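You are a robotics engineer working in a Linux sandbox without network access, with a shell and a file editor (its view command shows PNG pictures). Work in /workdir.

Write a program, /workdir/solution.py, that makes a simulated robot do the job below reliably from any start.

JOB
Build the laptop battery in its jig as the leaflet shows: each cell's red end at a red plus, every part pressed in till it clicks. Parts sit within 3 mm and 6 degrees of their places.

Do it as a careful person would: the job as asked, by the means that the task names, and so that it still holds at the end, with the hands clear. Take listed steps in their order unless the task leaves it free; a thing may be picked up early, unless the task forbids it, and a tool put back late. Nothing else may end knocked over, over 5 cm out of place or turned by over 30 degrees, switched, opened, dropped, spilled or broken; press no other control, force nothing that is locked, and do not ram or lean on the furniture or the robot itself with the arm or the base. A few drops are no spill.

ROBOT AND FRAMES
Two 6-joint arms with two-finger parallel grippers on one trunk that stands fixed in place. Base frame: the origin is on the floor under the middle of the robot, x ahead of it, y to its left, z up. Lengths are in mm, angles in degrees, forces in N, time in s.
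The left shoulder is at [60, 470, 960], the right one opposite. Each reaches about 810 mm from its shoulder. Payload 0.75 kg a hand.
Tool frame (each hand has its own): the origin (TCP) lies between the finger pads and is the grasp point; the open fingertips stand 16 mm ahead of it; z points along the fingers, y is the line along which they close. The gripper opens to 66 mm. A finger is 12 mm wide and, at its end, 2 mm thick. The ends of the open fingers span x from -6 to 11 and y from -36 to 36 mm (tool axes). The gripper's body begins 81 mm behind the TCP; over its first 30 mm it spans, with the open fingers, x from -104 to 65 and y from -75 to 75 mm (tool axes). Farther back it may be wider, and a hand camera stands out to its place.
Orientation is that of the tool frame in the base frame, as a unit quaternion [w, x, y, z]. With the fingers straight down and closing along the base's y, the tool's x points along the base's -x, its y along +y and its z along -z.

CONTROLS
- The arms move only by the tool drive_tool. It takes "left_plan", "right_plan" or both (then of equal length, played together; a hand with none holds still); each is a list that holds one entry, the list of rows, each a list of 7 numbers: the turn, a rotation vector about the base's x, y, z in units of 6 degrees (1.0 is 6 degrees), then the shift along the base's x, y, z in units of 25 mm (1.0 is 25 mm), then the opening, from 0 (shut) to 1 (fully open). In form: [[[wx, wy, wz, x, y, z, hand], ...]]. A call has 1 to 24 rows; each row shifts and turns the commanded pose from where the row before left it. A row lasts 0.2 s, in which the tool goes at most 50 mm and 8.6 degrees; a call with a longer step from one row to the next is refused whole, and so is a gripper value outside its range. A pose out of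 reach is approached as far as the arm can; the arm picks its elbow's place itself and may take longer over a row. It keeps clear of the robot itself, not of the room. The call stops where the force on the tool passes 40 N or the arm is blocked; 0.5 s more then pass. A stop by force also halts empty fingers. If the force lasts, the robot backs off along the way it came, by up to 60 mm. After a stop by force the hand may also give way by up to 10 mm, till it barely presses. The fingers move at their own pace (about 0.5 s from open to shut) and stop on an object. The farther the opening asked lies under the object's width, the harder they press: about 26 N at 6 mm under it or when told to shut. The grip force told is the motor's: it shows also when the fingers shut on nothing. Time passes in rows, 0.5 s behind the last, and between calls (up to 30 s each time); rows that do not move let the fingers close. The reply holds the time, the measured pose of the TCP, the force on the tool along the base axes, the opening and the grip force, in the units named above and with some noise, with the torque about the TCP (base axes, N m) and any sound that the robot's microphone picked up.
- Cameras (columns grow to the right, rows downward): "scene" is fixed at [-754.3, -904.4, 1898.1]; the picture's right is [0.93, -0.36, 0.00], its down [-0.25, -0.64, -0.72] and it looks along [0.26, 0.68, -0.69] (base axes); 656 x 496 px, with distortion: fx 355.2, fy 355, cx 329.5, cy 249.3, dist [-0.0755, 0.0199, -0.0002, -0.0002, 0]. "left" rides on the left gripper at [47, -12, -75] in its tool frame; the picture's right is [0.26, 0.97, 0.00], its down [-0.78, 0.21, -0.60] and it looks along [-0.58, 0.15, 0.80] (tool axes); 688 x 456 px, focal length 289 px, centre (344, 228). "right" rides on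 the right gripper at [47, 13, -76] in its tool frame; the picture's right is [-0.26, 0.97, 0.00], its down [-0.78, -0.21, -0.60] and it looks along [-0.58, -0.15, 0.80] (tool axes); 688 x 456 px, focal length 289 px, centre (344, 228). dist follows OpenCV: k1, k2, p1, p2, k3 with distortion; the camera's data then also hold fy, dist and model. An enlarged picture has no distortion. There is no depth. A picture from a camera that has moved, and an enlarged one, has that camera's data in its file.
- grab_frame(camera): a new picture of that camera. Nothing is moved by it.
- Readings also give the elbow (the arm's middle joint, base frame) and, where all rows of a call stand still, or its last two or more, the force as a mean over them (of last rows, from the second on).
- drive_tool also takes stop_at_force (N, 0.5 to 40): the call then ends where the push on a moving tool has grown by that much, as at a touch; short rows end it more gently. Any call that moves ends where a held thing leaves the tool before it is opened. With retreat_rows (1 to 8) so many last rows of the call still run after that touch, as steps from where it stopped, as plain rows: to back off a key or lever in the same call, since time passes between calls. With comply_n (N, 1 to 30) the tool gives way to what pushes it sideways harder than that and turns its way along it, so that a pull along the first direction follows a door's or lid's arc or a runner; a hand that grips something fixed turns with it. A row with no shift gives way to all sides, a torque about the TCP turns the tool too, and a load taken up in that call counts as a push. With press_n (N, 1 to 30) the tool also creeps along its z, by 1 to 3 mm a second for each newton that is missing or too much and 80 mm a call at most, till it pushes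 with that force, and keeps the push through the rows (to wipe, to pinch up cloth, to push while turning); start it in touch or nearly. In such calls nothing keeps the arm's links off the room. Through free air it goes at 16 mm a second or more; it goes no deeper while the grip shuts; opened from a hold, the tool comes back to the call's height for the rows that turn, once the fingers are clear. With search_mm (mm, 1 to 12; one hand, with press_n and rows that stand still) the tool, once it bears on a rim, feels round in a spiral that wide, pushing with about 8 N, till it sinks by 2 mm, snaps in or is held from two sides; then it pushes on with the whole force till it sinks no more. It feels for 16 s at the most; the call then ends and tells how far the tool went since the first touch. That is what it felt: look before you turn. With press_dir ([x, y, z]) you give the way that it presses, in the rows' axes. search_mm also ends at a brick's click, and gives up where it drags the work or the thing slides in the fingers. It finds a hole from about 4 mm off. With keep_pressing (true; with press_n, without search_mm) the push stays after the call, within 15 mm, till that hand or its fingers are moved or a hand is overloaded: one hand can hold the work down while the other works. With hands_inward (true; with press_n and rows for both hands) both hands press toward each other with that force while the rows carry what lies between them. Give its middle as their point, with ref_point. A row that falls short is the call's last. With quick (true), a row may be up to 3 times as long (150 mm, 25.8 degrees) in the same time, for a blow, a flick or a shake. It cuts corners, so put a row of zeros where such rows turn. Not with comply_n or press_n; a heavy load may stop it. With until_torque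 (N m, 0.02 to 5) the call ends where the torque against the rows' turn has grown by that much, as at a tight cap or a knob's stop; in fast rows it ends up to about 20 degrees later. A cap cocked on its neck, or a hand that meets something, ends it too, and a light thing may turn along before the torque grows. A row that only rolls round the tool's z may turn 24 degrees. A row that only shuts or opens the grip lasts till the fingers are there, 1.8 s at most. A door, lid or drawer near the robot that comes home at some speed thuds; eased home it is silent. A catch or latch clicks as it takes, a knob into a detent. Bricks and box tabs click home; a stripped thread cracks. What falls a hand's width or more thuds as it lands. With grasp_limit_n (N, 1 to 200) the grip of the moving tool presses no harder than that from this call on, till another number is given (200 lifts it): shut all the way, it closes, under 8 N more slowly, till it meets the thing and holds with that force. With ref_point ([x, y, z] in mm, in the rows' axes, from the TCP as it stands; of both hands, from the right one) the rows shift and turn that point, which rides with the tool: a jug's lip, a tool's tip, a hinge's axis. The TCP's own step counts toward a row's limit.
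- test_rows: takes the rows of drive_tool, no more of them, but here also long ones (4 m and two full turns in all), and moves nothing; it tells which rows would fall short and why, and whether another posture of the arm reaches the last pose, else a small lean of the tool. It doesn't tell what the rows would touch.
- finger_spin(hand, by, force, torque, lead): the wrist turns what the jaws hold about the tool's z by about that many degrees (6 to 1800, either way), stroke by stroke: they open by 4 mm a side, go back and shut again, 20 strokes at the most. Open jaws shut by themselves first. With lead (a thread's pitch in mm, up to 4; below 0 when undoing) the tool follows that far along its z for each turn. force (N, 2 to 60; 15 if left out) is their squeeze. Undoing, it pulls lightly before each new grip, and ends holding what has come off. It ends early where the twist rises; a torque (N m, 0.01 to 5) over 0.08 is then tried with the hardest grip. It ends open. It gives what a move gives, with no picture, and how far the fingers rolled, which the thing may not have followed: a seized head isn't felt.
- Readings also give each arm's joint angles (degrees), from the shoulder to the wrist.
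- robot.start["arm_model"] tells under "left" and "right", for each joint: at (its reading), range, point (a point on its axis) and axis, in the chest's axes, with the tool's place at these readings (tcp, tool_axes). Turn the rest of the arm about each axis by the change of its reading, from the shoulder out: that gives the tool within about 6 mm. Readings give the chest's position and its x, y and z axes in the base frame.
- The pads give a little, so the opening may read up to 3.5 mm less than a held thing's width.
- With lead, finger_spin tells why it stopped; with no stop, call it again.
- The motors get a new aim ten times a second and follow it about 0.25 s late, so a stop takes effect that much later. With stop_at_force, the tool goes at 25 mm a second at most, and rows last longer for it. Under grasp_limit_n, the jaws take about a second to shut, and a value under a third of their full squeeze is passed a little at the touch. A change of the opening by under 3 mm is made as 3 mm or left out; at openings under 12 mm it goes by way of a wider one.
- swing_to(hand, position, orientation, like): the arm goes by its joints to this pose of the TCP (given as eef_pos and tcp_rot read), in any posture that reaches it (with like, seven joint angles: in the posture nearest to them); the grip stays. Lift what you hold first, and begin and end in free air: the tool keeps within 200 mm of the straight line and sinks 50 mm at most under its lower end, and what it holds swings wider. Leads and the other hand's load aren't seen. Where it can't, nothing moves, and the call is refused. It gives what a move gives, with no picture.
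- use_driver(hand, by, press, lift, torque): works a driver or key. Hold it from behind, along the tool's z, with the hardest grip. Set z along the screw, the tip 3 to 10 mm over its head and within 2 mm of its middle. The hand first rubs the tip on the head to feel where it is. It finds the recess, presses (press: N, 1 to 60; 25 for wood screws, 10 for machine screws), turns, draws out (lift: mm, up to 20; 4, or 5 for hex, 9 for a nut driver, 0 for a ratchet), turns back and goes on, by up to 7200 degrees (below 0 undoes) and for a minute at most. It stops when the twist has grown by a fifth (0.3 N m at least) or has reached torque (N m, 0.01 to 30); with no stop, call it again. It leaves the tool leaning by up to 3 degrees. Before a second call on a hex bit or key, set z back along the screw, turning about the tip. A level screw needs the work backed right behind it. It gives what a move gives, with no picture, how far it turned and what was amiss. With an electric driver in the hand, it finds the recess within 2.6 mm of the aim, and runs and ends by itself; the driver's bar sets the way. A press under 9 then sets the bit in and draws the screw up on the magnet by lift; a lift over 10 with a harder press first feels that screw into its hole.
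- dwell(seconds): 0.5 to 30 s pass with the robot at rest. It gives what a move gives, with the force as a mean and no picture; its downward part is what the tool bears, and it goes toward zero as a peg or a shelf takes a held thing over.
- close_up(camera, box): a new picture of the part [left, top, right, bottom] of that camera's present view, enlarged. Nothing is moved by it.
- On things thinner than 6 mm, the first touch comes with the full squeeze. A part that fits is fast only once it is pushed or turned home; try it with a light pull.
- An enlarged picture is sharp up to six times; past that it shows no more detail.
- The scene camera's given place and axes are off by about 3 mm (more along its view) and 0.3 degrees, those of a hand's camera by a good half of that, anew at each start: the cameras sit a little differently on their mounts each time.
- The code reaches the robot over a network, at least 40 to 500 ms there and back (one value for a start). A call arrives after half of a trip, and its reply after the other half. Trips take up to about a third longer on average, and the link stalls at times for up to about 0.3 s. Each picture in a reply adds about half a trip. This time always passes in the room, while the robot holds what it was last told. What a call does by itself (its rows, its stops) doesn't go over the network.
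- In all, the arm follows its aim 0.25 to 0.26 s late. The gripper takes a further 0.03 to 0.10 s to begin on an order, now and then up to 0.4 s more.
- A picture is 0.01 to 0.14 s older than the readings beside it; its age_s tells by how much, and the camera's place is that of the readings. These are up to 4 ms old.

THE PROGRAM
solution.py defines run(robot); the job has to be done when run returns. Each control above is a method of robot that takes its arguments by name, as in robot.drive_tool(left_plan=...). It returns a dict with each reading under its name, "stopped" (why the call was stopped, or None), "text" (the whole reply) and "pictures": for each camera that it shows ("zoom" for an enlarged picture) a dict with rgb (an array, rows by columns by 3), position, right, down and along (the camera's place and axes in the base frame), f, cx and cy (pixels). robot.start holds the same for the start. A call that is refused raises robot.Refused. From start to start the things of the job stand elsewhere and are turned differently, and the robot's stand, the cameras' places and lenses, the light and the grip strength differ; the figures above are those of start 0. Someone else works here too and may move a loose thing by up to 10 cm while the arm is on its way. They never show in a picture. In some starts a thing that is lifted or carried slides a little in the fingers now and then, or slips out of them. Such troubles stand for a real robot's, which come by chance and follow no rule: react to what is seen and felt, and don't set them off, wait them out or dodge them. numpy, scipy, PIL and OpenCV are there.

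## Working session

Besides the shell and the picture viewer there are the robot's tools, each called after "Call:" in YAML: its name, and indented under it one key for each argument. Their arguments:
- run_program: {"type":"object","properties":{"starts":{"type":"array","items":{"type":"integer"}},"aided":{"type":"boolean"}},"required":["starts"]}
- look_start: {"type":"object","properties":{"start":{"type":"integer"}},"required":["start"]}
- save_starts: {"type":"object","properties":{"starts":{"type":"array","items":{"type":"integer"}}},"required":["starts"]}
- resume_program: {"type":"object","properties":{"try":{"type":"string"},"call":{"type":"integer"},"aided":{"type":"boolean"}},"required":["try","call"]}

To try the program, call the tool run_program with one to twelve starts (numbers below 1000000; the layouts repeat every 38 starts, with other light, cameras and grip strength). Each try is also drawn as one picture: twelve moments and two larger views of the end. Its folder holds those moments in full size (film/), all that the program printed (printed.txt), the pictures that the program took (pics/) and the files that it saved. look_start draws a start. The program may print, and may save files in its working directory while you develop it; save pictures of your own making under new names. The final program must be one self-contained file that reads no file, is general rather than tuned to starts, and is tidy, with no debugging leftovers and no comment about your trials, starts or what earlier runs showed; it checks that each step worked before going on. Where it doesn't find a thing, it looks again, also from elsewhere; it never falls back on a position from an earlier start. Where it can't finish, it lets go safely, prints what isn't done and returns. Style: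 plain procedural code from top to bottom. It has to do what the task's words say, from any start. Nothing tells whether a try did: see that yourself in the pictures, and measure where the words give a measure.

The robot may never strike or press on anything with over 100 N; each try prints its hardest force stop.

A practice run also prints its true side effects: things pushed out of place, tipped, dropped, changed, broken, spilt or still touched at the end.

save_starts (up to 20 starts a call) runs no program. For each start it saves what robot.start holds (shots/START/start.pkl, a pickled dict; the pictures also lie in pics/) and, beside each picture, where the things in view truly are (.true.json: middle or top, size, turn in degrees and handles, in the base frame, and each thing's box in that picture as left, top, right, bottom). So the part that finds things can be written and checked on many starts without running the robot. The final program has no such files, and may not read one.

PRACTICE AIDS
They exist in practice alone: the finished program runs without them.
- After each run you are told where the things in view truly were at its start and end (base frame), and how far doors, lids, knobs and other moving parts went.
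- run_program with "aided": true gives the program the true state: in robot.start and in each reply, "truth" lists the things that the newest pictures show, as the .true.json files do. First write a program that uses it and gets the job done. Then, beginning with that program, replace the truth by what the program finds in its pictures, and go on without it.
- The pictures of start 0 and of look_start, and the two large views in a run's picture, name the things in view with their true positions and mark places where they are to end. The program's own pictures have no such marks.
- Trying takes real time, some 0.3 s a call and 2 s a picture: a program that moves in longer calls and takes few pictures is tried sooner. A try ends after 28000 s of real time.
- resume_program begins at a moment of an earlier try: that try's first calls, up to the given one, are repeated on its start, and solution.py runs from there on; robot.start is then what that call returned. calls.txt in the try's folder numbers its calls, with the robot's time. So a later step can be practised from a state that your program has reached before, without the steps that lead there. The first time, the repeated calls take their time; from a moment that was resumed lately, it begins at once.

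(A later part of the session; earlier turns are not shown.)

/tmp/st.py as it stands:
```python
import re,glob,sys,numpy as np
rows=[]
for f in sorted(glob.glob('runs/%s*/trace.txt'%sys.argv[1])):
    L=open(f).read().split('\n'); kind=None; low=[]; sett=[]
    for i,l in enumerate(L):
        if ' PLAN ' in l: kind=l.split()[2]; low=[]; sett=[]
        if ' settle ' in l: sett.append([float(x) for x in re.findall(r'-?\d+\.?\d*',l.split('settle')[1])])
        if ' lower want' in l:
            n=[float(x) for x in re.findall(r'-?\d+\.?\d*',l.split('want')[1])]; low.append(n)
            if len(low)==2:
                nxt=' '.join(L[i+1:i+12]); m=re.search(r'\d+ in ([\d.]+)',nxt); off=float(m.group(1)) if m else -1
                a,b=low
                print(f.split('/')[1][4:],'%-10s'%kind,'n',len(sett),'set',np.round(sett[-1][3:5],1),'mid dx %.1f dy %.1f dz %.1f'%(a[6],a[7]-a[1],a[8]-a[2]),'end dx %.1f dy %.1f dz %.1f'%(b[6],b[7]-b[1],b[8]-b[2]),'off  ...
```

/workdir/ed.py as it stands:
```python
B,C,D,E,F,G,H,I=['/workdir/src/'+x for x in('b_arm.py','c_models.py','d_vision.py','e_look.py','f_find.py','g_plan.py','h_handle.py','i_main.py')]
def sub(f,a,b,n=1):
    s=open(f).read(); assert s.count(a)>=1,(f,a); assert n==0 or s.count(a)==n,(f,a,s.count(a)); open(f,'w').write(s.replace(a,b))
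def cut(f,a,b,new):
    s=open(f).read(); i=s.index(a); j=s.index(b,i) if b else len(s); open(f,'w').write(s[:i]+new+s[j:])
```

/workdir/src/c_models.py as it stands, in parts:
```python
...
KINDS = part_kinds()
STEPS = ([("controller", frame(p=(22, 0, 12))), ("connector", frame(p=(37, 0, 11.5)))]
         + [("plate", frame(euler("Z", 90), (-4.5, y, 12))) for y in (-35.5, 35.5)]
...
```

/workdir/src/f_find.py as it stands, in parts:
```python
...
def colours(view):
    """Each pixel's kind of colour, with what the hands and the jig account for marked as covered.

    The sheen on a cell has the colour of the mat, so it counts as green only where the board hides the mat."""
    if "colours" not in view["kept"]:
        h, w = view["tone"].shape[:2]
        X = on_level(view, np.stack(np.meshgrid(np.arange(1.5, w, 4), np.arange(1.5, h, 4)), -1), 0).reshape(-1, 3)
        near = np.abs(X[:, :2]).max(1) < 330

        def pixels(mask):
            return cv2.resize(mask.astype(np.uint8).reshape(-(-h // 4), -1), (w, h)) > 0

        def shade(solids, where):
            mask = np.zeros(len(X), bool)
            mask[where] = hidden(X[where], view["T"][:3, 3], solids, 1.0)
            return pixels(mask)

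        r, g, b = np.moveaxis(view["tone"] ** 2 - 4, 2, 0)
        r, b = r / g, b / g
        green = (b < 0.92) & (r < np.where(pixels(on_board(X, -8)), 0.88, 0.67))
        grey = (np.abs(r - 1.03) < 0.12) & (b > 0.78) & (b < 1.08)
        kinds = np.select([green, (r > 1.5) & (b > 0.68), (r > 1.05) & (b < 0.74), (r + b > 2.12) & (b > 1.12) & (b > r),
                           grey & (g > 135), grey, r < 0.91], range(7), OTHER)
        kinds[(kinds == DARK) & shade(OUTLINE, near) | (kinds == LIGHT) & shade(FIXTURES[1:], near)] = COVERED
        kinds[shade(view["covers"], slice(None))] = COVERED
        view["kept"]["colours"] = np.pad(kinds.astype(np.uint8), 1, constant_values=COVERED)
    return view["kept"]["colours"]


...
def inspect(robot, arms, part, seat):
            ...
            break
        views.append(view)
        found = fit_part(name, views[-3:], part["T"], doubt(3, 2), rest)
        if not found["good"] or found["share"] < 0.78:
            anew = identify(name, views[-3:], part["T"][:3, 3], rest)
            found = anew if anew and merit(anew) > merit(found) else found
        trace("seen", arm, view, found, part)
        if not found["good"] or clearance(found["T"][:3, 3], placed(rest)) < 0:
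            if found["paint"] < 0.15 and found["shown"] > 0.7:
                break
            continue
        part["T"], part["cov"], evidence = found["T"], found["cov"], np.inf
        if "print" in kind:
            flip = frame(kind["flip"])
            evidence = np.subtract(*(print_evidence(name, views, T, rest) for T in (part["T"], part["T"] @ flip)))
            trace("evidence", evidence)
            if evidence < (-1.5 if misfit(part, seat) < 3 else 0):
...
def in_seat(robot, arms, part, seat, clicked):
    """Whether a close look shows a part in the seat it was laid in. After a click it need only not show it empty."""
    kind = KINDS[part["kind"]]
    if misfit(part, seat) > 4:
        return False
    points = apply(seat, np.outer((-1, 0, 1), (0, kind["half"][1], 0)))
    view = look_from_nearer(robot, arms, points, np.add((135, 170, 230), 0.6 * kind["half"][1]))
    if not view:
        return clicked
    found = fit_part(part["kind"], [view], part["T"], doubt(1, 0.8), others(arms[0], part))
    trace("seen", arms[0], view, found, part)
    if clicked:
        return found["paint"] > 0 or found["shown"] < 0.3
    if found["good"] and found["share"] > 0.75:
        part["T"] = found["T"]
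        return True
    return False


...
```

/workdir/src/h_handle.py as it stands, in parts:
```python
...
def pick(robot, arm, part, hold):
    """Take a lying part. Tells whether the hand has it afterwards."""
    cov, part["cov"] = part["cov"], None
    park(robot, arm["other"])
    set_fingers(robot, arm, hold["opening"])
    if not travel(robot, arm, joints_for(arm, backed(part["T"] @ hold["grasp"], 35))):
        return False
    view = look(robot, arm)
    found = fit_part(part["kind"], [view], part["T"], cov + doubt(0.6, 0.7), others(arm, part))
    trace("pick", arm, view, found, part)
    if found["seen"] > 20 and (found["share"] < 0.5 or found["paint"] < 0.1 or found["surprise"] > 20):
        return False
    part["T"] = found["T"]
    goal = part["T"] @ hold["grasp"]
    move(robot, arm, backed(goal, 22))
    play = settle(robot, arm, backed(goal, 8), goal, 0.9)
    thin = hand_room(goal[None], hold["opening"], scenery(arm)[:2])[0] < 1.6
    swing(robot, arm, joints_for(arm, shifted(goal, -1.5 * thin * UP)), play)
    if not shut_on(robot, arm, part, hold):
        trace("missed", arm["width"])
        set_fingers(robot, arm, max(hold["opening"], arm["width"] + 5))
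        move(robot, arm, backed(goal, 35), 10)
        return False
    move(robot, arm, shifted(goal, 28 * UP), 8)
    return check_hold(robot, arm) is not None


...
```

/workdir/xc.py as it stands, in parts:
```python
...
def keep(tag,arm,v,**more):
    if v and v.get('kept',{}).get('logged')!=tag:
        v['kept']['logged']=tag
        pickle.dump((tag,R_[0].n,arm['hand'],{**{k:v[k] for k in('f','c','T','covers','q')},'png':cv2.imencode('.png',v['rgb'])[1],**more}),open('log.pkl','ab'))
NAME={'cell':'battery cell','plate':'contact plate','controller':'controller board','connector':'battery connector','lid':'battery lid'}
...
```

View /tmp/m.png

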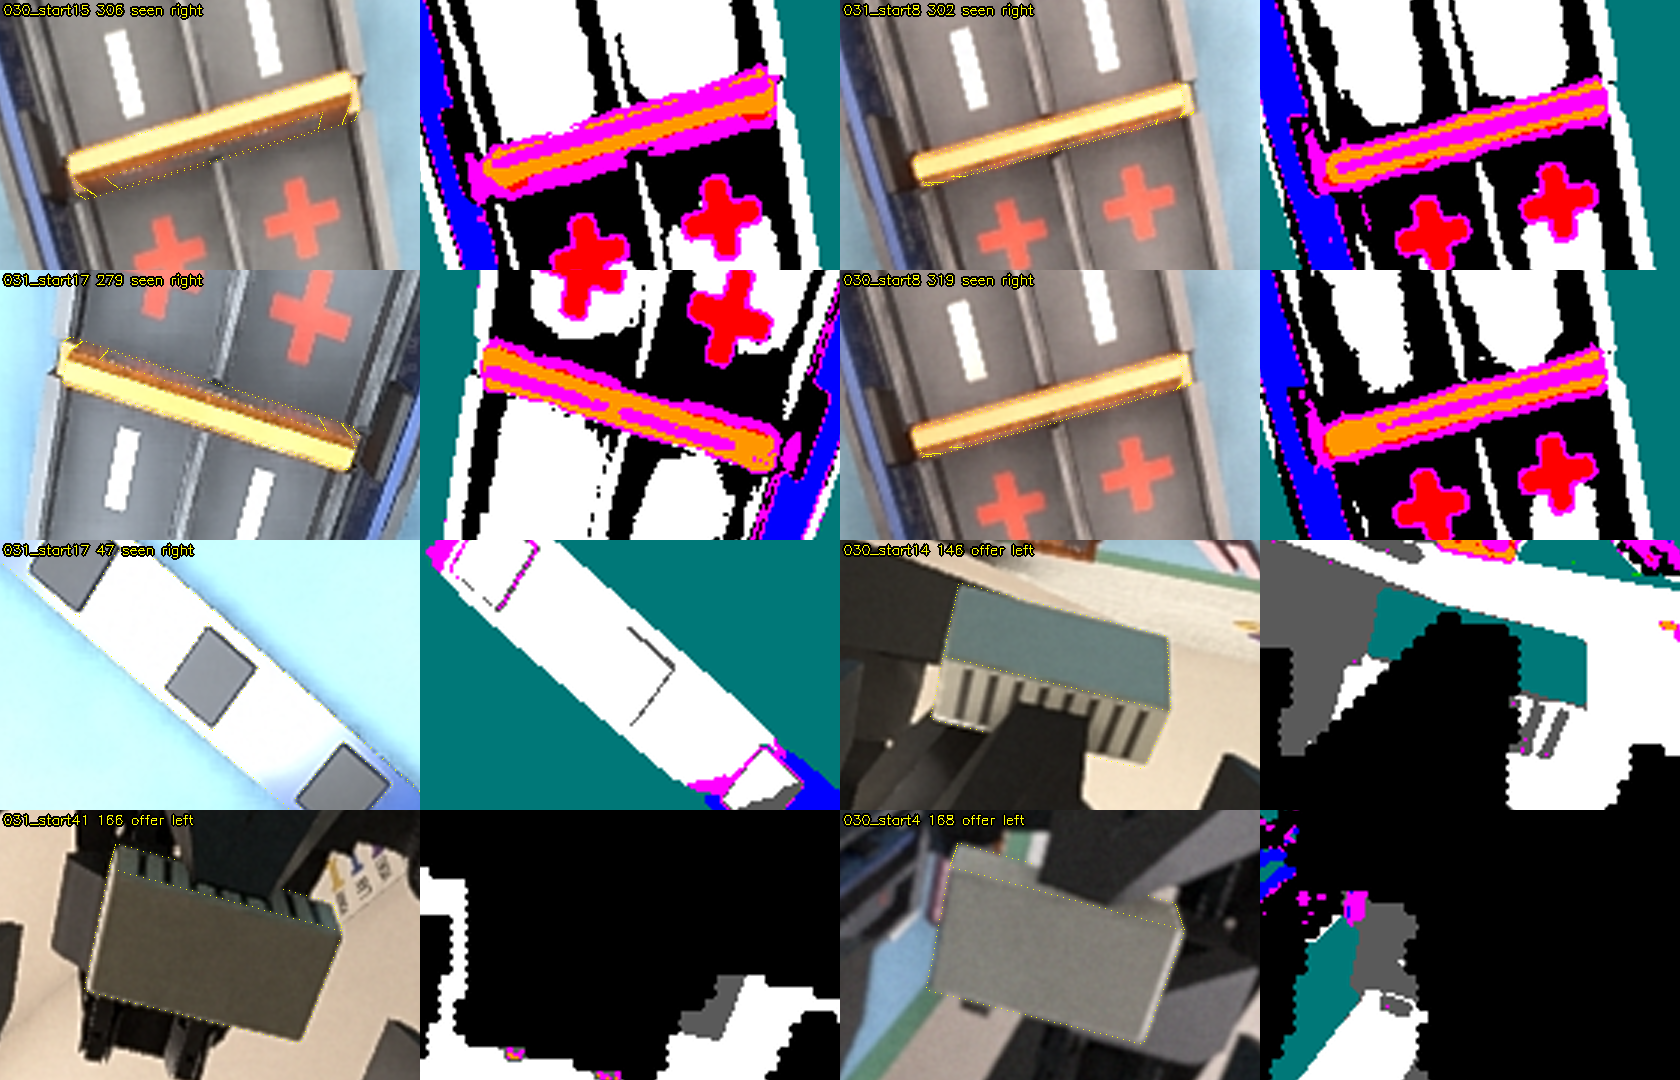

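```bash
cd /workdir && cat > /tmp/p4.py <<'EOF'
from ed import *
sub(F,'''        kinds = np.select([green, (r > 1.5) & (b > 0.68), (r > 1.05) & (b < 0.74), (r + b > 2.12) & (b > 1.12) & (b > r),
''','''        orange = np.where(g > 210, (r > 0.94) & (b < 0.79), (r > 1.05) & (b < 0.74))
        kinds = np.select([green, (r > 1.5) & (b > 0.68), orange, (r + b > 2.12) & (b > 1.12) & (b > r),
''')
sub(F,'''if found["paint"] < 0.15 and found["shown"] > 0.7:''','''if found["paint"] < 0 and found["shown"] > 0.7:''')
sub(F,'''return found["paint"] > 0 or found["shown"] < 0.3''','''return found["paint"] > -0.1 or found["shown"] < 0.3''')
sub(H,'''found["paint"] < 0.1 or found["surprise"] > 20''','''found["paint"] < 0 or found["surprise"] > 20''')
sub('/workdir/xc.py',"""'png':cv2""","""'gains':arm['gains'],'png':cv2""")
EOF
PYTHONPATH=/workdir python /tmp/p4.py; for s in 45 17 38 46 51; do echo "#### $s"; awk '/=========/{n++} n==0' runs/031_start$s/trace.txt | grep -E "PLAN|held|lower| in |snap" | awk '/PLAN controller.* (r|l) w[0-9]+ [^|]*$/{p=1} p' | cut -c1-200 | tail -n +1 | head -44; done
```

```text
#### 45
58 PLAN controller [-68.07 -92.96   2.37] 4.5 r w18 tip[2, 0, 0] a[1.0, -0.0, 0.0] | l w5 tip[0, -30, 3] a[0.0, 0.3, -1.0] @[109, -24, 65]
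69    held first_grasp share 0.99 seen 272 sur 0.2 paint 0.88/0.79 w 16.7 d [ 0.43 -0.27 -0.22] [-0.14 -0.11 -0.13] at [-67.7  -92.19  31.09] true [-68, -92, 31] 83.0/90
69 PLAN controller [-67.7  -92.19  31.09] 4.2 r w18 tip[2, -1, 0] a[1.0, -0.0, -0.0] | l w5 tip[0, -33, 3] a[0.0, 0.3, -1.0] @[108, -25, 65]
72    held first_grasp share 0.92 seen 220 sur 0.2 paint 0.82/0.66 w 16.7 d [ 0.58 -0.53 -0.19] [-0.13 -0.11 -0.13] at [109.98 -24.53  68.75] true [110, -25, 69] -172.0/40
97    held first_grasp share 0.79 seen 146 sur 0.1 paint 0.37/0.38 w 3.8 d [-0.02 -0.19  0.01] [-0.2   0.    0.25] at [110.47 -25.08  68.64] true [110, -25, 69] -171.0/40
97 PLAN controller [110.47 -25.08  68.64] 0.5 l w5 tip[0, -33, 2] a[-0.0, 0.3, -1.0]
100    held first_grasp share 0.87 seen 147 sur 0.3 paint 0.37/0.19 w 3.8 d [ 0.34 -0.81  0.25] [-0.55  0.05  0.29] at [21.75 -2.68 40.76] true [22, -3, 41] -90.0/7
111      lower want [-2.87  2.25  3.99] is [-3.34 -0.34 -0.08  0.71 -0.39  9.1 ] F [-7.3  7.6  6.9]
112      lower want [-0.   0.5  1. ] is [-0.47 -0.22  0.25  1.1  -0.94  7.26] F [-8.3  9.7  9.6]
114    held grasp share 0.81 seen 148 sur 0.2 paint 0.35/0.25 w 3.8 d [ 0.38 -0.81  0.17] [-0.62 -0.    0.27] at [22.89 -0.66 19.22] true [23, -1, 19] -90.0/1
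114 in 6.785703151827121
115 PLAN controller [23.08 -2.55 38.38] 0.7 l w5 tip[0, -32, 2] a[0.0, 0.3, -1.0]
117    held first_grasp share 0.75 seen 150 sur 1.1 paint 0.31/0.12 w 3.8 d [-1.72 -0.47 -0.3 ] [0.36 0.35 0.32] at [21.15 -1.27 36.38] true [22, -2, 36] -90.0/7
131      lower want [-2.87  2.25  3.99] is [-3.47 -0.04 -0.19  0.4   0.13  9.49] F [-6.9  7.7  6.9]
132      lower want [-0.   0.5 -1.5] is [-0.52 -0.01  0.03  0.96 -0.96  7.06] F [-10.   11.9  12.8]
134    held grasp share 0.70 seen 152 sur 2.6 paint 0.35/0.25 w 3.8 d [-1.37 -0.44 -0.65] [ 0.61 -0.02  0.34] at [22.88 -1.18 19.07] true [24, -1, 19] -89.0/1
134    held grasp share 0.77 seen 148 sur 2.3 paint 0.29/0.19 w 3.8 d [-0.53 -0.06 -0.72] [ 0.78 -0.22  0.12] at [23.08 -1.29 19.33] true [24, -1, 19] -89.0/1
134 in 7.685200135772064
135 PLAN controller [22.74 -2.17 36.36] 0.9 l w5 tip[0, -33, 2] a[-0.0, 0.3, -1.0]
137    held first_grasp share 0.74 seen 154 sur 0.4 paint 0.37/0.19 w 3.8 d [-0.98 -0.61  0.07] [-0.16  0.42  0.35] at [22.37 -2.58 38.81] true [23, -3, 39] -90.0/6
137    held grasp share 0.85 seen 148 sur 0.2 paint 0.37/0.19 w 3.8 d [ 0.44 -1.07  0.57] [-0.46  0.38  1.52] at [22.45 -2.74 37.6 ] true [23, -3, 39] -90.0/6
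137    held grasp share 0.85 seen 150 sur 0.5 paint 0.37/0.19 w 3.8 d [-2.1  -3.84  0.08] [-0.81  0.92  2.57] at [21.93 -2.82 36.49] true [23, -3, 39] -90.0/6
142      lower want [-2.86  2.95  3.99] is [-3.52 -0.27 -0.19  0.79  0.44  9.86] F [-7.4  7.8  7.7]
143      lower want [0.  1.2 1. ] is [-0.82 -0.14 -0.04  1.65 -1.3   7.71] F [-7.5  9.1  8.2]
145    held grasp share 0.80 seen 148 sur 1.3 paint 0.35/0.25 w 3.8 d [-0.63 -0.58 -0.01] [0.03 0.31 0.35] at [23.68 -1.38 19.59] true [24, -1, 19] -90.0/2
145 in 7.484490061908753
146 PLAN controller [23.36 -2.45 37.2 ] 0.9 l w5 tip[0, -33, 2] a[-0.0, 0.3, -1.0]
148    held first_grasp share 0.76 seen 153 sur 0.4 paint 0.37/0.19 w 3.8 d [-0.85 -0.99 -0.04] [-0.53  0.28  0.54] at [22.17 -1.42 37.29] true [23, -2, 38] -90.0/6
162      lower want [-2.86  1.55  3.99] is [-2.9  -0.12  0.04 -0.99  0.76  5.05] F [-6.2  6.9  2.3]
163      lower want [ 0.  -0.2  2. ] is [-0.08  0.08  0.28 -0.56 -0.35  2.75] F [-6.6  8.   2.5]
165    held grasp share 0.63 seen 151 sur 0.5 paint 0.29/0.19 w 3.8 d [-0.6  -0.99 -0.01] [-0.6  0.2  0.5] at [21.67 -0.39 14.65] true [23, -1, 15] -90.0/3
165    held grasp share 0.85 seen 149 sur 2.9 paint 0.29/0.19 w 3.8 d [ 0.82  2.29 -0.09] [ 0.32 -0.28 -1.26] at [22.07 -0.72 16.62] true [23, -1, 15] -90.0/3
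165 in 6.028316450906504
176 PLAN controller [-69.35  -0.07   8.71] 0.1 l w5 tip[0, 0, 1] a[0.0, -0.0, -1.0]
188    held first_grasp share 0.92 seen 150 sur 0.2 paint 0.39/0.25 w 3.8 d [-0.13 -0.76  0.03] [ 0.24 -0.   -0.1 ] at [-69.37  -1.73  40.51] true [-69, -2, 40] -90.0/1
188 PLAN controller [-69.37  -1.73  40.51] 0.5 l w5 tip[0, 0, 1] a[0.0, -0.0, -1.0]
191    held first_grasp share 0.91 seen 143 sur 0.2 paint 0.18/0.06 w 3.8 d [ 0.54 -0.79  0.19] [ 0.16 -0.    0.  ] at [21.86 -3.48 39.04] true [22, -4, 39] 90.0/7
199      lower want [ 2.86 -2.95  3.99] is [ 3.35  0.2   0.18  0.61 -2.17  7.67] F [  8.7 -12.1  -0.4]
200      lower want [ 0.  -1.2 -1.5] is [-0.28 -0.19  0.17  0.8  -3.46  6.24] F [  7.2 -10.7   2.1]
202    held grasp share 0.88 seen 144 sur 0.8 paint 0.37/0.19 w 3.8 d [ 0.67 -0.84 -0.11] [ 0.23 -0.02 -0.03] at [23.   -3.58 18.13] true [23, -4, 19] -89.0/1
202 in 7.616862973361095
203 PLAN controller [23.08 -3.61 38.97] 0.5 l w5 tip[0, 0, 1] a[-0.0, -0.0, -1.0]
205    held first_grasp share 0.90 seen 144 sur 0.4 paint 0.37/0.19 w 3.8 d [ 1.13  0.07 -0.1 ] [ 0.14 -0.01 -0.16] at [22.04  2.25 39.25] true [22, 2, 40] -90.0/5
216      lower want [ 2.86 -1.55  3.99] is [ 3.07 -0.01 -0.05 -0.31 -0.78  7.15] F [  7.5 -11.9  -1.5]
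#### 17
47 PLAN controller [ 139.02 -224.04    2.26] 4.5 r w18 tip[2, 0, 0] a[1.0, -0.0, 0.0] | l w5 tip[0, -30, 3] a[0.0, 0.3, -1.0] @[-96, 69, 65]
61    held first_grasp share 0.95 seen 223 sur 0.4 paint 0.79/0.79 w 16.8 d [ 0.61 -0.28 -0.33] [ 0.44 -0.08 -0.14] at [ 137.13 -223.1    32.52] true [137, -223, 33] -80.0/91
61 PLAN controller [ 137.13 -223.1    32.52] 4.2 r w18 tip[2, 1, 0] a[1.0, -0.0, -0.0] | l w5 tip[0, -30, 3] a[0.0, 0.3, -1.0] @[-95, 68, 65]
62   !! [] stopped in row 5 (right hand): the held thing left the tool; the commanded pose is now the measured one right [ 133.79 -197.5    59.53] [-0.9 -1.2  0.3]
63    held first_grasp share 0.26 seen 102 sur 0.4 paint -0.43/0.34 w 0.0 d [0.17 0.27 0.14] [-0.58 -0.03 -0.05] at [ 133.62 -197.72   61.62] true [112, -217, 2] -72.0/90
63    held grasp share 0.22 seen 103 sur 0.2 paint -0.43/0.34 w 0.0 d [ 0.78 -0.2   0.39] [-0.71 -0.05 -0.52] at [ 133.62 -197.87   62.08] true [112, -217, 2] -72.0/90
63    held grasp share 0.27 seen 165 sur 4.2 paint -0.50/0.42 w 0.0 d [  0.46 -40.3    0.05] [  2.92  -0.7  -12.59] at [ 130.2  -195.28   73.95] true [112, -217, 2] -72.0/90
78 PLAN controller [ 112.11 -216.95    1.49] 4.7 r w18 tip[1, 0, 0] a[1.0, -0.0, 0.0] | l w5 tip[0, 30, 3] a[0.0, -0.3, -1.0] @[-97, -22, 65]
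89    held first_grasp share 0.97 seen 222 sur 0.4 paint 0.72/0.79 w 16.8 d [ 0.51 -0.26 -0.04] [-0.39 -0.08 -0.26] at [ 111.44 -216.13   30.75] true [111, -216, 31] -72.0/89
89 PLAN controller [ 111.44 -216.13   30.75] 4.1 r w18 tip[2, -1, 0] a[1.0, 0.0, 0.0] | l w5 tip[0, 30, 3] a[-0.0, -0.3, -1.0] @[-98, -112, 65]
93    held first_grasp share 0.94 seen 222 sur 0.2 paint 0.84/0.74 w 16.8 d [ 0.33 -0.33  0.  ] [-0.38 -0.09 -0.11] at [-101.49 -113.2    62.55] true [-102, -114, 63] -3.0/32
111    held first_grasp share 0.90 seen 162 sur 0.5 paint 0.52/0.38 w 4.0 d [ 0.24 -0.07  0.58] [-0.55  0.34  0.02] at [-101.65 -115.56   62.68] true [-101, -116, 63] -3.0/32
111 PLAN controller [-101.65 -115.56   62.68] 0.4 l w5 tip[0, 31, 2] a[-0.0, -0.3, -1.0]
114    held first_grasp share 0.69 seen 177 sur 7.1 paint 0.36/0.31 w 4.0 d [-4.75  0.01 -0.59] [-0.02  1.25 -0.22] at [20.87 -0.46 39.26] true [22, 0, 39] -90.0/6
114    held grasp share 0.76 seen 146 sur 0.5 paint 0.41/0.38 w 4.0 d [-1.61 -2.07  0.35] [-0.65  0.86  0.76] at [21.25 -0.22 38.11] true [22, 0, 39] -90.0/6
114    held grasp share 0.76 seen 146 sur 0.7 paint 0.41/0.38 w 4.0 d [-2.64 -1.25  0.02] [-0.57  1.01  0.66] at [21.1  -0.26 38.23] true [22, 0, 39] -90.0/6
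122      lower want [-2.86  2.25  3.99] is [-3.52 -0.01  0.03  1.26  0.42  9.42] F [-8.5  9.   6.1]
123      lower want [-0.   0.5 -1.5] is [-0.35 -0.12  0.21  1.36 -0.29  7.26] F [-11.9  11.7  11.5]
125    held grasp share 0.68 seen 170 sur 1.9 paint 0.41/0.38 w 4.0 d [ 0.47  0.05 -0.06] [ 0.16 -0.24 -0.01] at [23.42 -0.39 19.41] true [24, -1, 20] -90.0/3
125    held grasp share 0.77 seen 168 sur 2.5 paint 0.32/0.31 w 4.0 d [ 1.45  5.07 -0.38] [ 1.33 -0.65 -2.62] at [23.75 -0.7  22.26] true [24, -1, 20] -90.0/3
125 in 7.936178823053646
126 PLAN controller [23.4  -1.33 36.78] 0.7 l w5 tip[0, 31, 2] a[0.0, -0.3, -1.0]
128    held first_grasp share 0.80 seen 170 sur 0.2 paint 0.41/0.38 w 4.0 d [ 0.75 -0.12  0.42] [-0.01  0.03  0.16] at [21.96 -2.11 37.86] true [23, -2, 39] -90.0/8
136      lower want [-2.86  2.25  3.99] is [-3.18  0.23  0.15 -0.96  1.32  5.09] F [-8.8  7.6  2.7]
137      lower want [0.  0.5 1. ] is [-0.24  0.33  0.45 -0.09  0.34  2.39] F [-8.9  8.5  2.6]
139    held grasp share 0.81 seen 169 sur 1.1 paint 0.34/0.38 w 4.0 d [ 0.89 -0.04  0.38] [ 0.25 -0.01  0.15] at [22.06 -0.3  14.23] true [23, 0, 15] -89.0/2
139 in 1.6432779230344705
155   !! ['heard: snap'] None left [22.9  -0.16 21.46] [-0.9 -0.8 16.1]
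#### 38
58 PLAN controller [ -86.39 -308.94    2.78] 4.5 r w18 tip[2, 0, 0] a[1.0, -0.0, 0.0] | l w5 tip[0, -30, 3] a[0.0, 0.3, -1.0] @[-132, -165, 65]
70    held first_grasp share 0.97 seen 274 sur 0.5 paint 0.88/0.79 w 16.6 d [ 0.34 -0.25  0.09] [ 0.16 -0.2   0.31] at [ -84.52 -307.31   32.16] true [-84, -307, 32] -52.0/92
70 PLAN controller [ -84.52 -307.31   32.16] 4.2 r w18 tip[2, 0, 0] a[1.0, -0.0, -0.0] | l w5 tip[0, -30, 3] a[0.0, 0.3, -1.0] @[-61, 14, 65]
74    held first_grasp share 0.96 seen 275 sur 0.4 paint 0.77/0.68 w 16.6 d [ 0.47 -0.34  0.05] [ 0.18 -0.19  0.22] at [-59.05  17.35  70.19] true [-59, 17, 70] 165.0/64
96    held first_grasp share 0.90 seen 156 sur 0.2 paint 0.58/0.44 w 3.8 d [ 0.03 -0.85  0.1 ] [-0.39  0.1   0.59] at [-60.09  15.28  69.98] true [-60, 16, 70] 165.0/64
96 PLAN controller [-60.09  15.28  69.98] 0.0 l w5 tip[0, -30, 3] a[0.0, 0.3, -1.0]
99    held first_grasp share 0.87 seen 159 sur 0.4 paint 0.46/0.25 w 3.8 d [-0.21 -1.02 -0.09] [-0.04  0.2   0.5 ] at [23.84 -1.43 42.76] true [24, -1, 43] -90.0/7
110      lower want [-2.86  2.25  3.99] is [-3.26 -0.22  0.06  0.57  0.76  8.96] F [-11.3   9.    5.4]
111      lower want [ 0.   0.5 -1.5] is [-0.45 -0.08  0.06  1.6   0.03  6.89] F [-13.2  12.9  11.3]
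113    held grasp share 0.94 seen 159 sur 0.5 paint 0.43/0.31 w 3.8 d [-0.26 -1.02 -0.14] [0.06 0.06 0.55] at [23.09 -0.06 18.81] true [24, 0, 19] -90.0/1
113 in 7.303254811125895
114 PLAN controller [22.58 -0.99 35.45] 0.1 l w5 tip[0, -30, 3] a[-0.0, 0.3, -1.0]
116    held first_grasp share 0.82 seen 159 sur 0.0 paint 0.46/0.25 w 3.8 d [-0.37 -0.08 -0.09] [-0.03  0.06 -0.02] at [24.2  -0.99 40.22] true [25, -1, 40] -90.0/5
130      lower want [-2.86  2.25  3.99] is [-2.98  0.03  0.2  -0.68  1.23  3.95] F [-9.3  8.   2.4]
131      lower want [ 0.   0.5 -1.5] is [-0.26 -0.31  0.09  0.17  0.18  1.44] F [-11.    8.7   5.2]
133    held grasp share 0.95 seen 148 sur 0.1 paint 0.38/0.25 w 3.8 d [-0.41 -0.09  0.01] [0.01 0.12 0.  ] at [22.4  -0.79 13.41] true [23, 0, 13] -90.0/0
133 in 1.8031821956681136
136   !! ['heard: snap'] None left [22.27 30.1  14.82] [-5.1  4.  11.9]
#### 46
39 PLAN controller [-107.49 -135.27    1.33] 5.1 r w18 tip[2, 12, 0] a[1.0, 0.0, 0.0] | l w5 tip[0, -30, 3] a[0.0, 0.3, -1.0] @[-88, -111, 65]
51    held first_grasp share 0.97 seen 237 sur 0.2 paint 0.84/0.82 w 16.8 d [ 0.43 -0.3   0.42] [ 0.01 -0.16  0.04] at [-107.77 -137.03   31.95] true [-108, -137, 32] -84.0/120
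51 PLAN controller [-107.77 -137.03   31.95] 4.1 r w18 tip[2, 12, 0] a[1.0, 0.0, 0.0] | l w5 tip[0, -30, 3] a[0.0, 0.3, -1.0] @[-88, -113, 65]
54    held first_grasp share 0.98 seen 236 sur 0.3 paint 0.85/0.82 w 16.8 d [ 0.74 -0.24  0.41] [ 0.06 -0.19  0.07] at [ -88.01 -113.63   62.79] true [-88, -114, 63] -154.0/48
75    held first_grasp share 0.85 seen 179 sur 0.3 paint 0.44/0.38 w 3.8 d [ 0.58 -0.56  0.16] [-0.38  0.02  0.5 ] at [ -88.03 -113.53   62.05] true [-88, -113, 62] -154.0/48
75 PLAN controller [ -88.03 -113.53   62.05] 0.0 l w5 tip[0, -30, 3] a[0.0, 0.3, -1.0]
78    held first_grasp share 0.89 seen 176 sur 6.8 paint 0.41/0.38 w 3.8 d [-4.55  0.19 -1.27] [ 0.51  0.75 -0.3 ] at [20.7  -2.   40.68] true [22, -2, 40] -90.0/6
92      lower want [-2.86  2.25  3.99] is [-3.48 -0.31 -0.11  0.44  0.05  9.36] F [-10.4  10.    6.2]
93      lower want [ 0.   0.5 -1.5] is [-0.51 -0.04  0.18  1.77 -0.97  7.18] F [-12.1  13.6  11.1]
95    held grasp share 0.85 seen 143 sur 0.1 paint 0.46/0.25 w 3.8 d [-4.46  0.21 -1.29] [ 0.52  0.69 -0.32] at [23.54 -1.24 19.1 ] true [24, 0, 19] -90.0/4
95 in 7.813717634466047
96 PLAN controller [22.62 -2.5  36.95] 0.1 l w5 tip[-1, -30, 2] a[-0.1, 0.3, -1.0]
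98    held first_grasp share 0.85 seen 192 sur 4.1 paint 0.37/0.19 w 3.8 d [ 3.55 -0.45  1.07] [-0.21 -0.52  0.19] at [24.24 -0.34 38.  ] true [25, 0, 38] -90.0/7
106      lower want [-2.86  2.25  3.99] is [-3.04 -0.03 -0.18 -1.15  0.86  5.38] F [-8.9  8.6  1.5]
107      lower want [ 0.   0.5 -1.5] is [-0.24 -0.07 -0.19  0.29  0.05  1.61] F [-9.  10.3  4.9]
109    held grasp share 0.94 seen 180 sur 0.2 paint 0.29/0.19 w 3.8 d [ 3.59 -0.47  1.19] [-0.28 -0.48  0.18] at [22.3  -0.79 13.47] true [23, 0, 13] -90.0/0
109 in 1.828671637942145
112   !! ['heard: snap'] None left [22.62 29.16 14.94] [0.  0.8 9.9]
#### 51
56 PLAN controller [ -82.16 -142.83    2.42] 4.5 r w18 tip[2, 0, 0] a[1.0, -0.0, 0.0] | l w5 tip[0, -30, 3] a[0.0, 0.3, -1.0] @[-92, 29, 65]
74    held first_grasp share 0.98 seen 270 sur 0.2 paint 0.88/0.79 w 16.8 d [ 0.34 -0.25 -0.1 ] [-0.07 -0.14  0.15] at [ -79.01 -141.93   30.88] true [-79, -142, 31] 89.0/90
74 PLAN controller [ -79.01 -141.93   30.88] 4.2 r w18 tip[2, 0, 0] a[1.0, -0.0, -0.0] | l w5 tip[0, -30, 3] a[0.0, 0.3, -1.0] @[-91, 118, 65]
77    held first_grasp share 0.93 seen 273 sur 0.2 paint 0.88/0.79 w 16.8 d [ 0.08 -0.18  0.03] [ 0.05 -0.15  0.13] at [-92.53 117.91  65.88] true [-93, 118, 66] 163.0/74
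96    held first_grasp share 0.93 seen 147 sur 0.2 paint 0.44/0.38 w 3.8 d [0.09 0.19 0.12] [-0.38  0.07  0.04] at [-92.63 117.53  66.4 ] true [-93, 118, 66] 163.0/74
96 PLAN controller [-92.63 117.53  66.4 ] 0.0 l w5 tip[0, -29, 3] a[0.0, 0.3, -1.0]
100    held first_grasp share 0.90 seen 119 sur 0.2 paint 0.32/0.31 w 3.8 d [-0.44  0.04 -0.1 ] [-0.16  0.15 -0.14] at [21.47 -2.64 40.62] true [22, -2, 40] -90.0/6
114      lower want [-2.87  2.25  3.99] is [-3.29 -0.17 -0.18  0.73  0.73  8.86] F [-9.1 10.   4.6]
115      lower want [-0.   0.5 -1.5] is [-0.57 -0.22 -0.13  1.27 -1.15  7.02] F [-11.2  13.8   8.8]
117    held grasp share 0.83 seen 147 sur 0.9 paint 0.35/0.25 w 3.8 d [-0.21  0.05 -0.26] [ 0.   -0.01 -0.11] at [23.25 -0.88 19.03] true [24, -1, 19] -90.0/0
117 in 7.757509701912818
118 PLAN controller [23.09 -3.11 38.81] 0.2 l w5 tip[0, -29, 3] a[-0.0, 0.3, -1.0]
120    held first_grasp share 0.92 seen 121 sur 0.2 paint 0.32/0.31 w 3.8 d [-0.7  -0.46  0.04] [-0.33  0.25  0.14] at [20.91 -0.18 35.17] true [22, 0, 35] -90.0/5
131      lower want [-2.87  2.25  3.99] is [-3.4   0.07 -0.32 -0.85  1.78  5.7 ] F [-8.7  9.5  2.3]
132      lower want [-0.   0.5 -1.5] is [-0.3   0.05 -0.09  0.26  0.19  1.13] F [-11.   11.3   3.9]
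134    held grasp share 0.88 seen 138 sur 0.4 paint 0.29/0.19 w 3.8 d [-0.55 -0.43  0.06] [-0.2   0.2   0.15] at [22.38 -0.6  13.18] true [23, 0, 13] -90.0/0
134 in 1.5981107738038174
136   !! ['heard: snap'] None left [22.28 28.82 14.4 ] [-4.7  6.9  9. ]
```

```bash
cd /workdir && python /tmp/st.py 031 | grep -v " cell " | sort -k2,2 -s | cut -c1-130;  python /tmp/st.py 031 | grep " cell " | grep -v "^start8" | grep -c . ; python /tmp/st.py 031 | grep " cell " | grep -v "^start8" | grep FAIL
```

```text
start13 connector  n 1 set [0.  0.1] mid dx -0.2 dy 0.1 dz 0.4 end dx -0.2 dy -0.5 dz 2.4 off 1.0 
start17 connector  n 3 set [-0.2  0. ] mid dx 0.2 dy -0.4 dz 1.9 end dx 0.4 dy -0.5 dz 2.8 off 1.7 
start18 connector  n 3 set [0.1 0.1] mid dx 0.3 dy 0.5 dz 1.6 end dx 0.3 dy 0.6 dz 2.6 off 1.1 
start19 connector  n 4 set [-0.  -0.9] mid dx -0.2 dy -0.4 dz 1.8 end dx -0.0 dy 0.2 dz 0.8 off 0.4 
start38 connector  n 2 set [-0.1  0.3] mid dx -0.0 dy 0.4 dz 0.8 end dx -0.2 dy 0.1 dz 0.6 off 1.3 
start41 connector  n 1 set [-0.1 -0.1] mid dx 0.3 dy 0.1 dz 0.6 end dx 0.1 dy 0.4 dz 2.5 off 1.2 
start45 connector  n 1 set [ 0.2 -0.1] mid dx -0.2 dy -0.2 dz 1.6 end dx 0.0 dy -0.2 dz 2.6 off 1.2 
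start46 connector  n 3 set [-0.1  0.3] mid dx 0.4 dy 0.0 dz 0.5 end dx 0.3 dy -0.0 dz 2.6 off 1.1 
start47 connector  n 4 set [ 0.2 -0.2] mid dx 0.1 dy -0.4 dz 1.6 end dx -0.2 dy -0.3 dz 2.7 off 1.2 
start51 connector  n 3 set [-0.   0.1] mid dx 0.1 dy 0.1 dz 0.6 end dx 0.5 dy -0.0 dz 5.0 off 3.6 FAIL
start51 connector  n 3 set [-0.  -0.1] mid dx -0.3 dy -0.3 dz 1.1 end dx -0.1 dy -0.4 dz 4.7 off 3.5 
start57 connector  n 3 set [ 0.  -0.3] mid dx 0.1 dy -0.3 dz 1.1 end dx 0.8 dy -0.6 dz 6.0 off 4.8 FAIL
start8 connector  n 4 set [0.1 0.3] mid dx 0.8 dy -0.2 dz 0.8 end dx 0.7 dy -0.4 dz 6.5 off 4.9 FAIL
start13 controller n 1 set [-0.  -0.3] mid dx -0.6 dy -0.9 dz 2.0 end dx 0.5 dy -0.7 dz 2.9 off 1.8 
start17 controller n 2 set [-0.2  0.4] mid dx 1.3 dy -1.8 dz 5.4 end dx 1.4 dy -0.8 dz 8.8 off 7.9 FAIL
start17 controller n 2 set [ 0.2 -0. ] mid dx -1.0 dy -0.9 dz 1.1 end dx -0.1 dy -0.2 dz 1.4 off 1.6 
start18 controller n 4 set [ 0.2 -0.1] mid dx -0.7 dy -1.1 dz 1.4 end dx 0.4 dy -0.6 dz 3.0 off 1.6 
start19 controller n 4 set [-0.  -0.5] mid dx -0.4 dy -1.0 dz 0.7 end dx 0.3 dy -0.6 dz 3.3 off 1.9 
start38 controller n 3 set [-0.3  0.4] mid dx 0.6 dy -1.5 dz 5.0 end dx 1.6 dy -0.5 dz 8.4 off 7.3 FAIL
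start38 controller n 4 set [ 0.2 -0. ] mid dx -0.7 dy -1.0 dz -0.0 end dx 0.2 dy -0.3 dz 2.9 off 1.8 
start41 controller n 1 set [-0.2 -0.2] mid dx -0.1 dy 0.8 dz 1.3 end dx 0.5 dy 0.1 dz -1.4 off 1.7 
start45 controller n 3 set [-0.2 -0.3] mid dx 0.7 dy -2.6 dz 5.1 end dx 1.1 dy -1.4 dz 6.3 off 6.8 FAIL
start45 controller n 4 set [-0.4  0.4] mid dx 0.4 dy -2.1 dz 5.5 end dx 1.0 dy -1.5 dz 8.6 off 7.7 FAIL
start45 controller n 1 set [-0.3 -0.1] mid dx 0.8 dy -2.5 dz 5.9 end dx 1.6 dy -2.5 dz 6.7 off 7.5 FAIL
start45 controller n 4 set [-0.2  0.5] mid dx -1.0 dy -0.8 dz 1.1 end dx -0.6 dy -0.1 dz 0.8 off 6.0 FAIL
start45 controller n 1 set [ 0. -0.] mid dx 0.6 dy 0.8 dz 3.7 end dx 0.8 dy -2.3 dz 7.7 off 7.6 FAIL
start45 controller n 3 set [-0.3 -0.1] mid dx -0.3 dy 0.8 dz 3.2 end dx 0.7 dy -0.9 dz 4.5 off 2.0 
start46 controller n 4 set [-0.6 -0.9] mid dx 0.4 dy -2.2 dz 5.4 end dx 1.8 dy -1.5 dz 8.7 off 7.8 FAIL
start46 controller n 2 set [-0.4 -0.2] mid dx -1.1 dy -1.4 dz 1.4 end dx 0.3 dy -0.5 dz 3.1 off 1.8 
start47 controller n 3 set [-0.1 -0.3] mid dx -0.7 dy -1.2 dz 1.7 end dx -0.2 dy -0.3 dz 0.7 off 1.0 
start51 controller n 4 set [-0.2  0.4] mid dx 0.7 dy -1.5 dz 4.9 end dx 1.3 dy -1.6 dz 8.5 off 7.8 FAIL
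start51 controller n 3 set [0.2 0.3] mid dx -0.8 dy -0.5 dz 1.7 end dx 0.3 dy -0.3 dz 2.6 off 1.6 
start57 controller n 1 set [-0.3 -0.2] mid dx -0.5 dy -0.8 dz 1.2 end dx 0.2 dy -0.4 dz 3.5 off 2.4 
start8 controller n 2 set [-0.1  0.1] mid dx -0.7 dy -1.3 dz 0.7 end dx 0.4 dy -0.8 dz 3.0 off 1.6 
start13 lid        n 3 set [-0.2  0.3] mid dx 0.2 dy 0.5 dz 0.5 end dx 0.7 dy 0.1 dz 2.9 off 1.2 
start17 lid        n 4 set [ 0.  -0.2] mid dx -0.2 dy -0.1 dz 2.0 end dx 0.2 dy 0.3 dz 2.7 off 1.5 
start18 lid        n 4 set [-0.2 -0.3] mid dx 0.0 dy -0.2 dz 0.8 end dx 0.2 dy 0.1 dz 3.4 off 0.8 
start19 lid        n 4 set [-0.2  0.1] mid dx -0.0 dy -0.3 dz 0.2 end dx 0.8 dy 0.6 dz 3.1 off 1.4 
start38 lid        n 4 set [-0.5 -0.2] mid dx -1.0 dy 0.1 dz 2.5 end dx -0.1 dy 0.9 dz 8.7 off 6.7 FAIL
start38 lid        n 4 set [-0.1  0.3] mid dx 0.6 dy -0.1 dz 1.2 end dx 0.1 dy -0.1 dz 3.4 off 1.4 
start41 lid        n 4 set [-0.   0.2] mid dx -0.0 dy 0.3 dz 1.2 end dx 0.7 dy 0.1 dz 3.0 off 1.3 
start45 lid        n 4 set [-0.4 -0. ] mid dx -0.1 dy -0.1 dz 0.0 end dx 0.2 dy -0.5 dz 3.0 off 1.5 
start46 lid        n 4 set [-0.3 -0.4] mid dx -0.7 dy -0.3 dz 0.9 end dx -0.0 dy -0.1 dz 2.9 off 1.0 
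start47 lid        n 4 set [-0.7 -0.3] mid dx 1.2 dy 1.1 dz 2.9 end dx 1.3 dy 1.0 dz 8.1 off 5.2 FAIL
start47 lid        n 4 set [-0.4 -0.4] mid dx -0.4 dy 0.3 dz 1.3 end dx -0.1 dy 0.1 dz 3.2 off 0.7 
start51 lid        n 2 set [ 0.2 -0.2] mid dx -0.0 dy -0.3 dz 1.5 end dx 0.8 dy -0.2 dz 4.4 off 1.2 
start57 lid        n 4 set [-0.5 -0.1] mid dx 0.3 dy 0.3 dz 0.9 end dx 0.2 dy 0.7 dz 2.6 off 1.7 
start13 plate      n 4 set [ 0.5 -0.9] mid dx 0.6 dy 0.2 dz 0.6 end dx 0.2 dy 0.3 dz 0.7 off 0.8 
start13 plate      n 2 set [0.1 0.2] mid dx -0.3 dy -0.2 dz 0.3 end dx 0.7 dy 0.2 dz 4.8 off 3.7 FAIL
start17 plate      n 4 set [ 1.2 -0.3] mid dx 0.7 dy -0.4 dz 1.0 end dx 0.6 dy 0.1 dz 3.0 off 1.6 
start17 plate      n 4 set [-0.5 -1.1] mid dx -0.8 dy -1.1 dz 0.0 end dx -0.1 dy -0.1 dz 4.3 off 2.9 
start18 plate      n 4 set [-0.   0.7] mid dx -0.7 dy 0.1 dz 0.8 end dx -0.1 dy -0.2 dz 3.5 off 2.1 
start18 plate      n 2 set [-0.1 -0.3] mid dx 0.2 dy -0.0 dz 0.2 end dx 0.8 dy -0.1 dz 3.5 off 2.3 
start19 plate      n 4 set [0.7 1. ] mid dx -0.5 dy -0.1 dz 0.8 end dx -0.2 dy 0.1 dz 2.9 off 1.7 
start19 plate      n 4 set [0.2 0.2] mid dx 0.3 dy 0.1 dz 0.8 end dx 1.3 dy -0.2 dz 3.5 off 2.8 
start38 plate      n 4 set [ 0.1 -0.7] mid dx 0.3 dy -0.6 dz 1.3 end dx 0.4 dy -0.5 dz 3.0 off 1.9 
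start38 plate      n 4 set [0.4 0.1] mid dx 0.7 dy -0.1 dz 0.8 end dx -0.1 dy -0.5 dz 5.6 off -1.0 
start41 plate      n 1 set [ 0.1 -0.1] mid dx -0.4 dy 0.1 dz 0.0 end dx -0.5 dy 0.2 dz 2.5 off 1.3 
start41 plate      n 1 set [ 0.3 -0.2] mid dx 0.1 dy -0.1 dz 0.7 end dx 0.3 dy 0.1 dz 3.1 off 2.0 
start45 plate      n 3 set [-0.2  0.1] mid dx -0.1 dy -0.3 dz 0.2 end dx 0.1 dy -0.1 dz 3.0 off 1.7 
start45 plate      n 2 set [0.1 0.2] mid dx 0.1 dy 0.6 dz 0.6 end dx 1.0 dy 0.7 dz 3.4 off 2.4 
start46 plate      n 2 set [-0.3  0.1] mid dx -0.4 dy -0.1 dz 0.2 end dx 0.1 dy -0.0 dz 3.1 off 1.8 
start46 plate      n 2 set [ 0. -0.] mid dx -0.1 dy 0.3 dz 1.6 end dx 0.3 dy -0.2 dz 2.8 off 1.6 
start47 plate      n 4 set [-0.6 -0.8] mid dx -0.0 dy -0.3 dz 0.4 end dx 0.0 dy 0.1 dz 1.4 off 1.5 
start47 plate      n 4 set [0.4 0.2] mid dx 0.5 dy 0.2 dz 0.8 end dx 0.5 dy -0.9 dz 2.3 off 0.9 
start51 plate      n 2 set [-0.2 -0.1] mid dx -0.3 dy -0.1 dz 1.1 end dx -0.9 dy 0.1 dz 3.1 off 1.6 
start51 plate      n 3 set [ 0.2 -0.1] mid dx 0.1 dy -0.2 dz 0.6 end dx 0.6 dy 0.1 dz 3.0 off 1.6 
start57 plate      n 2 set [-0.1  0.4] mid dx -0.5 dy 0.0 dz 1.4 end dx -0.3 dy 0.5 dz 2.2 off 1.2 
start57 plate      n 4 set [ 0.9 -0.2] mid dx -0.6 dy 0.1 dz 0.9 end dx 0.4 dy 0.2 dz 3.2 off 1.9 
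start8 plate      n 4 set [-0.1  0.2] mid dx 0.1 dy 0.0 dz 1.0 end dx 0.3 dy 0.1 dz 3.0 off 1.7 
start8 plate      n 4 set [-0.6  0. ] mid dx -0.3 dy 0.2 dz 1.2 end dx 0.4 dy -0.0 dz 3.0 off 1.7 
66
```

```bash
cd /workdir && sed -i 's/frame(p=(22, 0, 12))/frame(p=(21.4, 0, 12))/; s/frame(p=(37, 0, 11.5))/frame(p=(36.7, 0, 11.5))/' src/c_models.py && awk '/=========/{n++} n>=10' runs/031_start45/trace.txt | grep -v -E "  look " | cut -c1-220 | tail -32; for d in runs/03[01]*; do echo -n "$d snaps: "; grep -c "heard: snap" $d/trace.txt; done | tr '\n' ' '; grep -h -o "heard: [^']*" runs/03[01]*/trace.txt | sort | uniq -c
```

```text
749 ========= cell [-15.5  71.   12. ] cpu 157 t 1387.6
751    seen lid share 0.98 seen 255 sur 0.2 paint 0.90/0.94 [ -0.2   -1.35 -10.18 123.55  14.36   6.45] true [124, 14, 7] -100.0/0
751 evidence 1.8699539594290127
753    seen lid share 0.97 seen 532 sur 0.1 paint 0.94/0.97 [ -0.06  -0.92 -10.15 123.64  14.13   6.12] true [124, 14, 7] -100.0/0
753 evidence 3.7001659284696338
753 off 145.2995038309107 False False 0
753 PLAN lid [123.64  14.13   6.12] 0.4 l w56 tip[0, 29, -3] a[0.0, -0.3, -1.0]
757    pick share 1.00 seen 217 sur 2.4 paint 0.73/0.50 [123.8   14.29   7.01] true [124, 14, 7] -100.0/0
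761        settle [-0.23 -0.2  -0.18  0.62 -0.4   1.52]
764        settle [-0.03 -0.05  0.24  0.58 -0.53  0.47]
768    held first_grasp share 0.99 seen 237 sur 0.3 paint 0.70/0.43 w 55.5 d [-0.27  0.28  0.22] [0.32 0.14 0.17] at [121.88  16.36  31.46] true [122, 16, 31] -101.0/1
768 PLAN lid [121.88  16.36  31.46] 0.0 l w56 tip[0, 29, -3] a[0.0, -0.3, -1.0]
771    held first_grasp share 0.97 seen 237 sur 0.3 paint 0.65/0.37 w 55.5 d [-0.24  0.31  0.2 ] [0.35 0.11 0.12] at [-0.56 -0.01 42.  ] true [-1, -1, 41] -90.0/0
771        shell share 0.92 seen 26 sur 0.3 [ 0.    0.   -0.05 -0.32 -0.17 -0.  ]
775        settle [-0.2   0.11 -0.07 -0.    0.49 -0.96]
778        settle [ 0.36 -0.23  0.02 -0.07  0.22 -0.04]
781        settle [-0.15  0.24  0.08 -0.28 -0.11 -0.09]
784        settle [ 0.2  -0.12  0.14 -0.42 -0.05 -0.53]
785      lower want [-0.  0.  5.] is [ 0.21 -0.11  0.11 -0.13 -0.14  5.05] F [0.4 0.6 2.2]
786      lower want [-0.   0.  -1.5] is [ 0.06 -0.18 -0.09  0.25 -0.45  1.5 ] F [0.3 2.6 6. ]
788    held grasp share 0.95 seen 237 sur 2.1 paint 0.54/0.33 w 55.5 d [-0.27  0.87  0.21] [ 0.5   0.14 -0.09] at [ 0.2  -0.41 20.18] true [0, -1, 20] -90.0/0
788 in 1.5311162565276586
789      push 5.0 tip [ 0.29 28.99 17.2 ] F [-1.4  2.7  8.4]
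790      push 9.5 tip [ 0.31 28.93 17.1 ] F [ 1.   1.2 11.7]
791      push 14.0 tip [ 0.28 29.08 16.82] F [ 2.2 -0.9 16. ]
792      push 18.5 tip [ 0.28 29.09 16.73] F [-2.9  3.9 16.1]
793      push 23.0 tip [ 0.26 29.13 16.29] F [-0.3  0.6 18.7]
795   !! ['heard: snap'] None left [-1.   29.82 15.68] [-2.3   3.34  2.82]
799    seen lid share 0.94 seen 344 sur 1.6 paint 0.79/0.62 [-0.15 -0.02 -0.22  0.36 -0.48 19.27] true [0, -1, 20] -90.0/0
799 off 0.0 True True 0
799 ========= lid [ 0.   0.  18.5] cpu 163 t 1461.1
runs/030_start1 snaps: 11 runs/030_start10 snaps: 11 runs/030_start11 snaps: 11 runs/030_start12 snaps: 11 runs/030_start14 snaps: 11 runs/030_start15 snaps: 11 runs/030_start16 snaps: 11 runs/030_start2 snaps: 11 runs/030_start4 snaps: 11 runs/030_start5 snaps: 11 runs/030_start6 snaps: 11 runs/030_start8 snaps: 11 runs/031_start13 snaps: 11 runs/031_start17 snaps: 11 runs/031_start18 snaps: 11 runs/031_start19 snaps: 11 runs/031_start38 snaps: 11 runs/031_start41 snaps: 11 runs/031_start45 snaps: 11 runs/031_start46 snaps: 11 runs/031_start47 snaps: 11 runs/031_start51 snaps: 11 runs/031_start57 snaps: 11 runs/031_start8 snaps: 7     260 heard: snap
```

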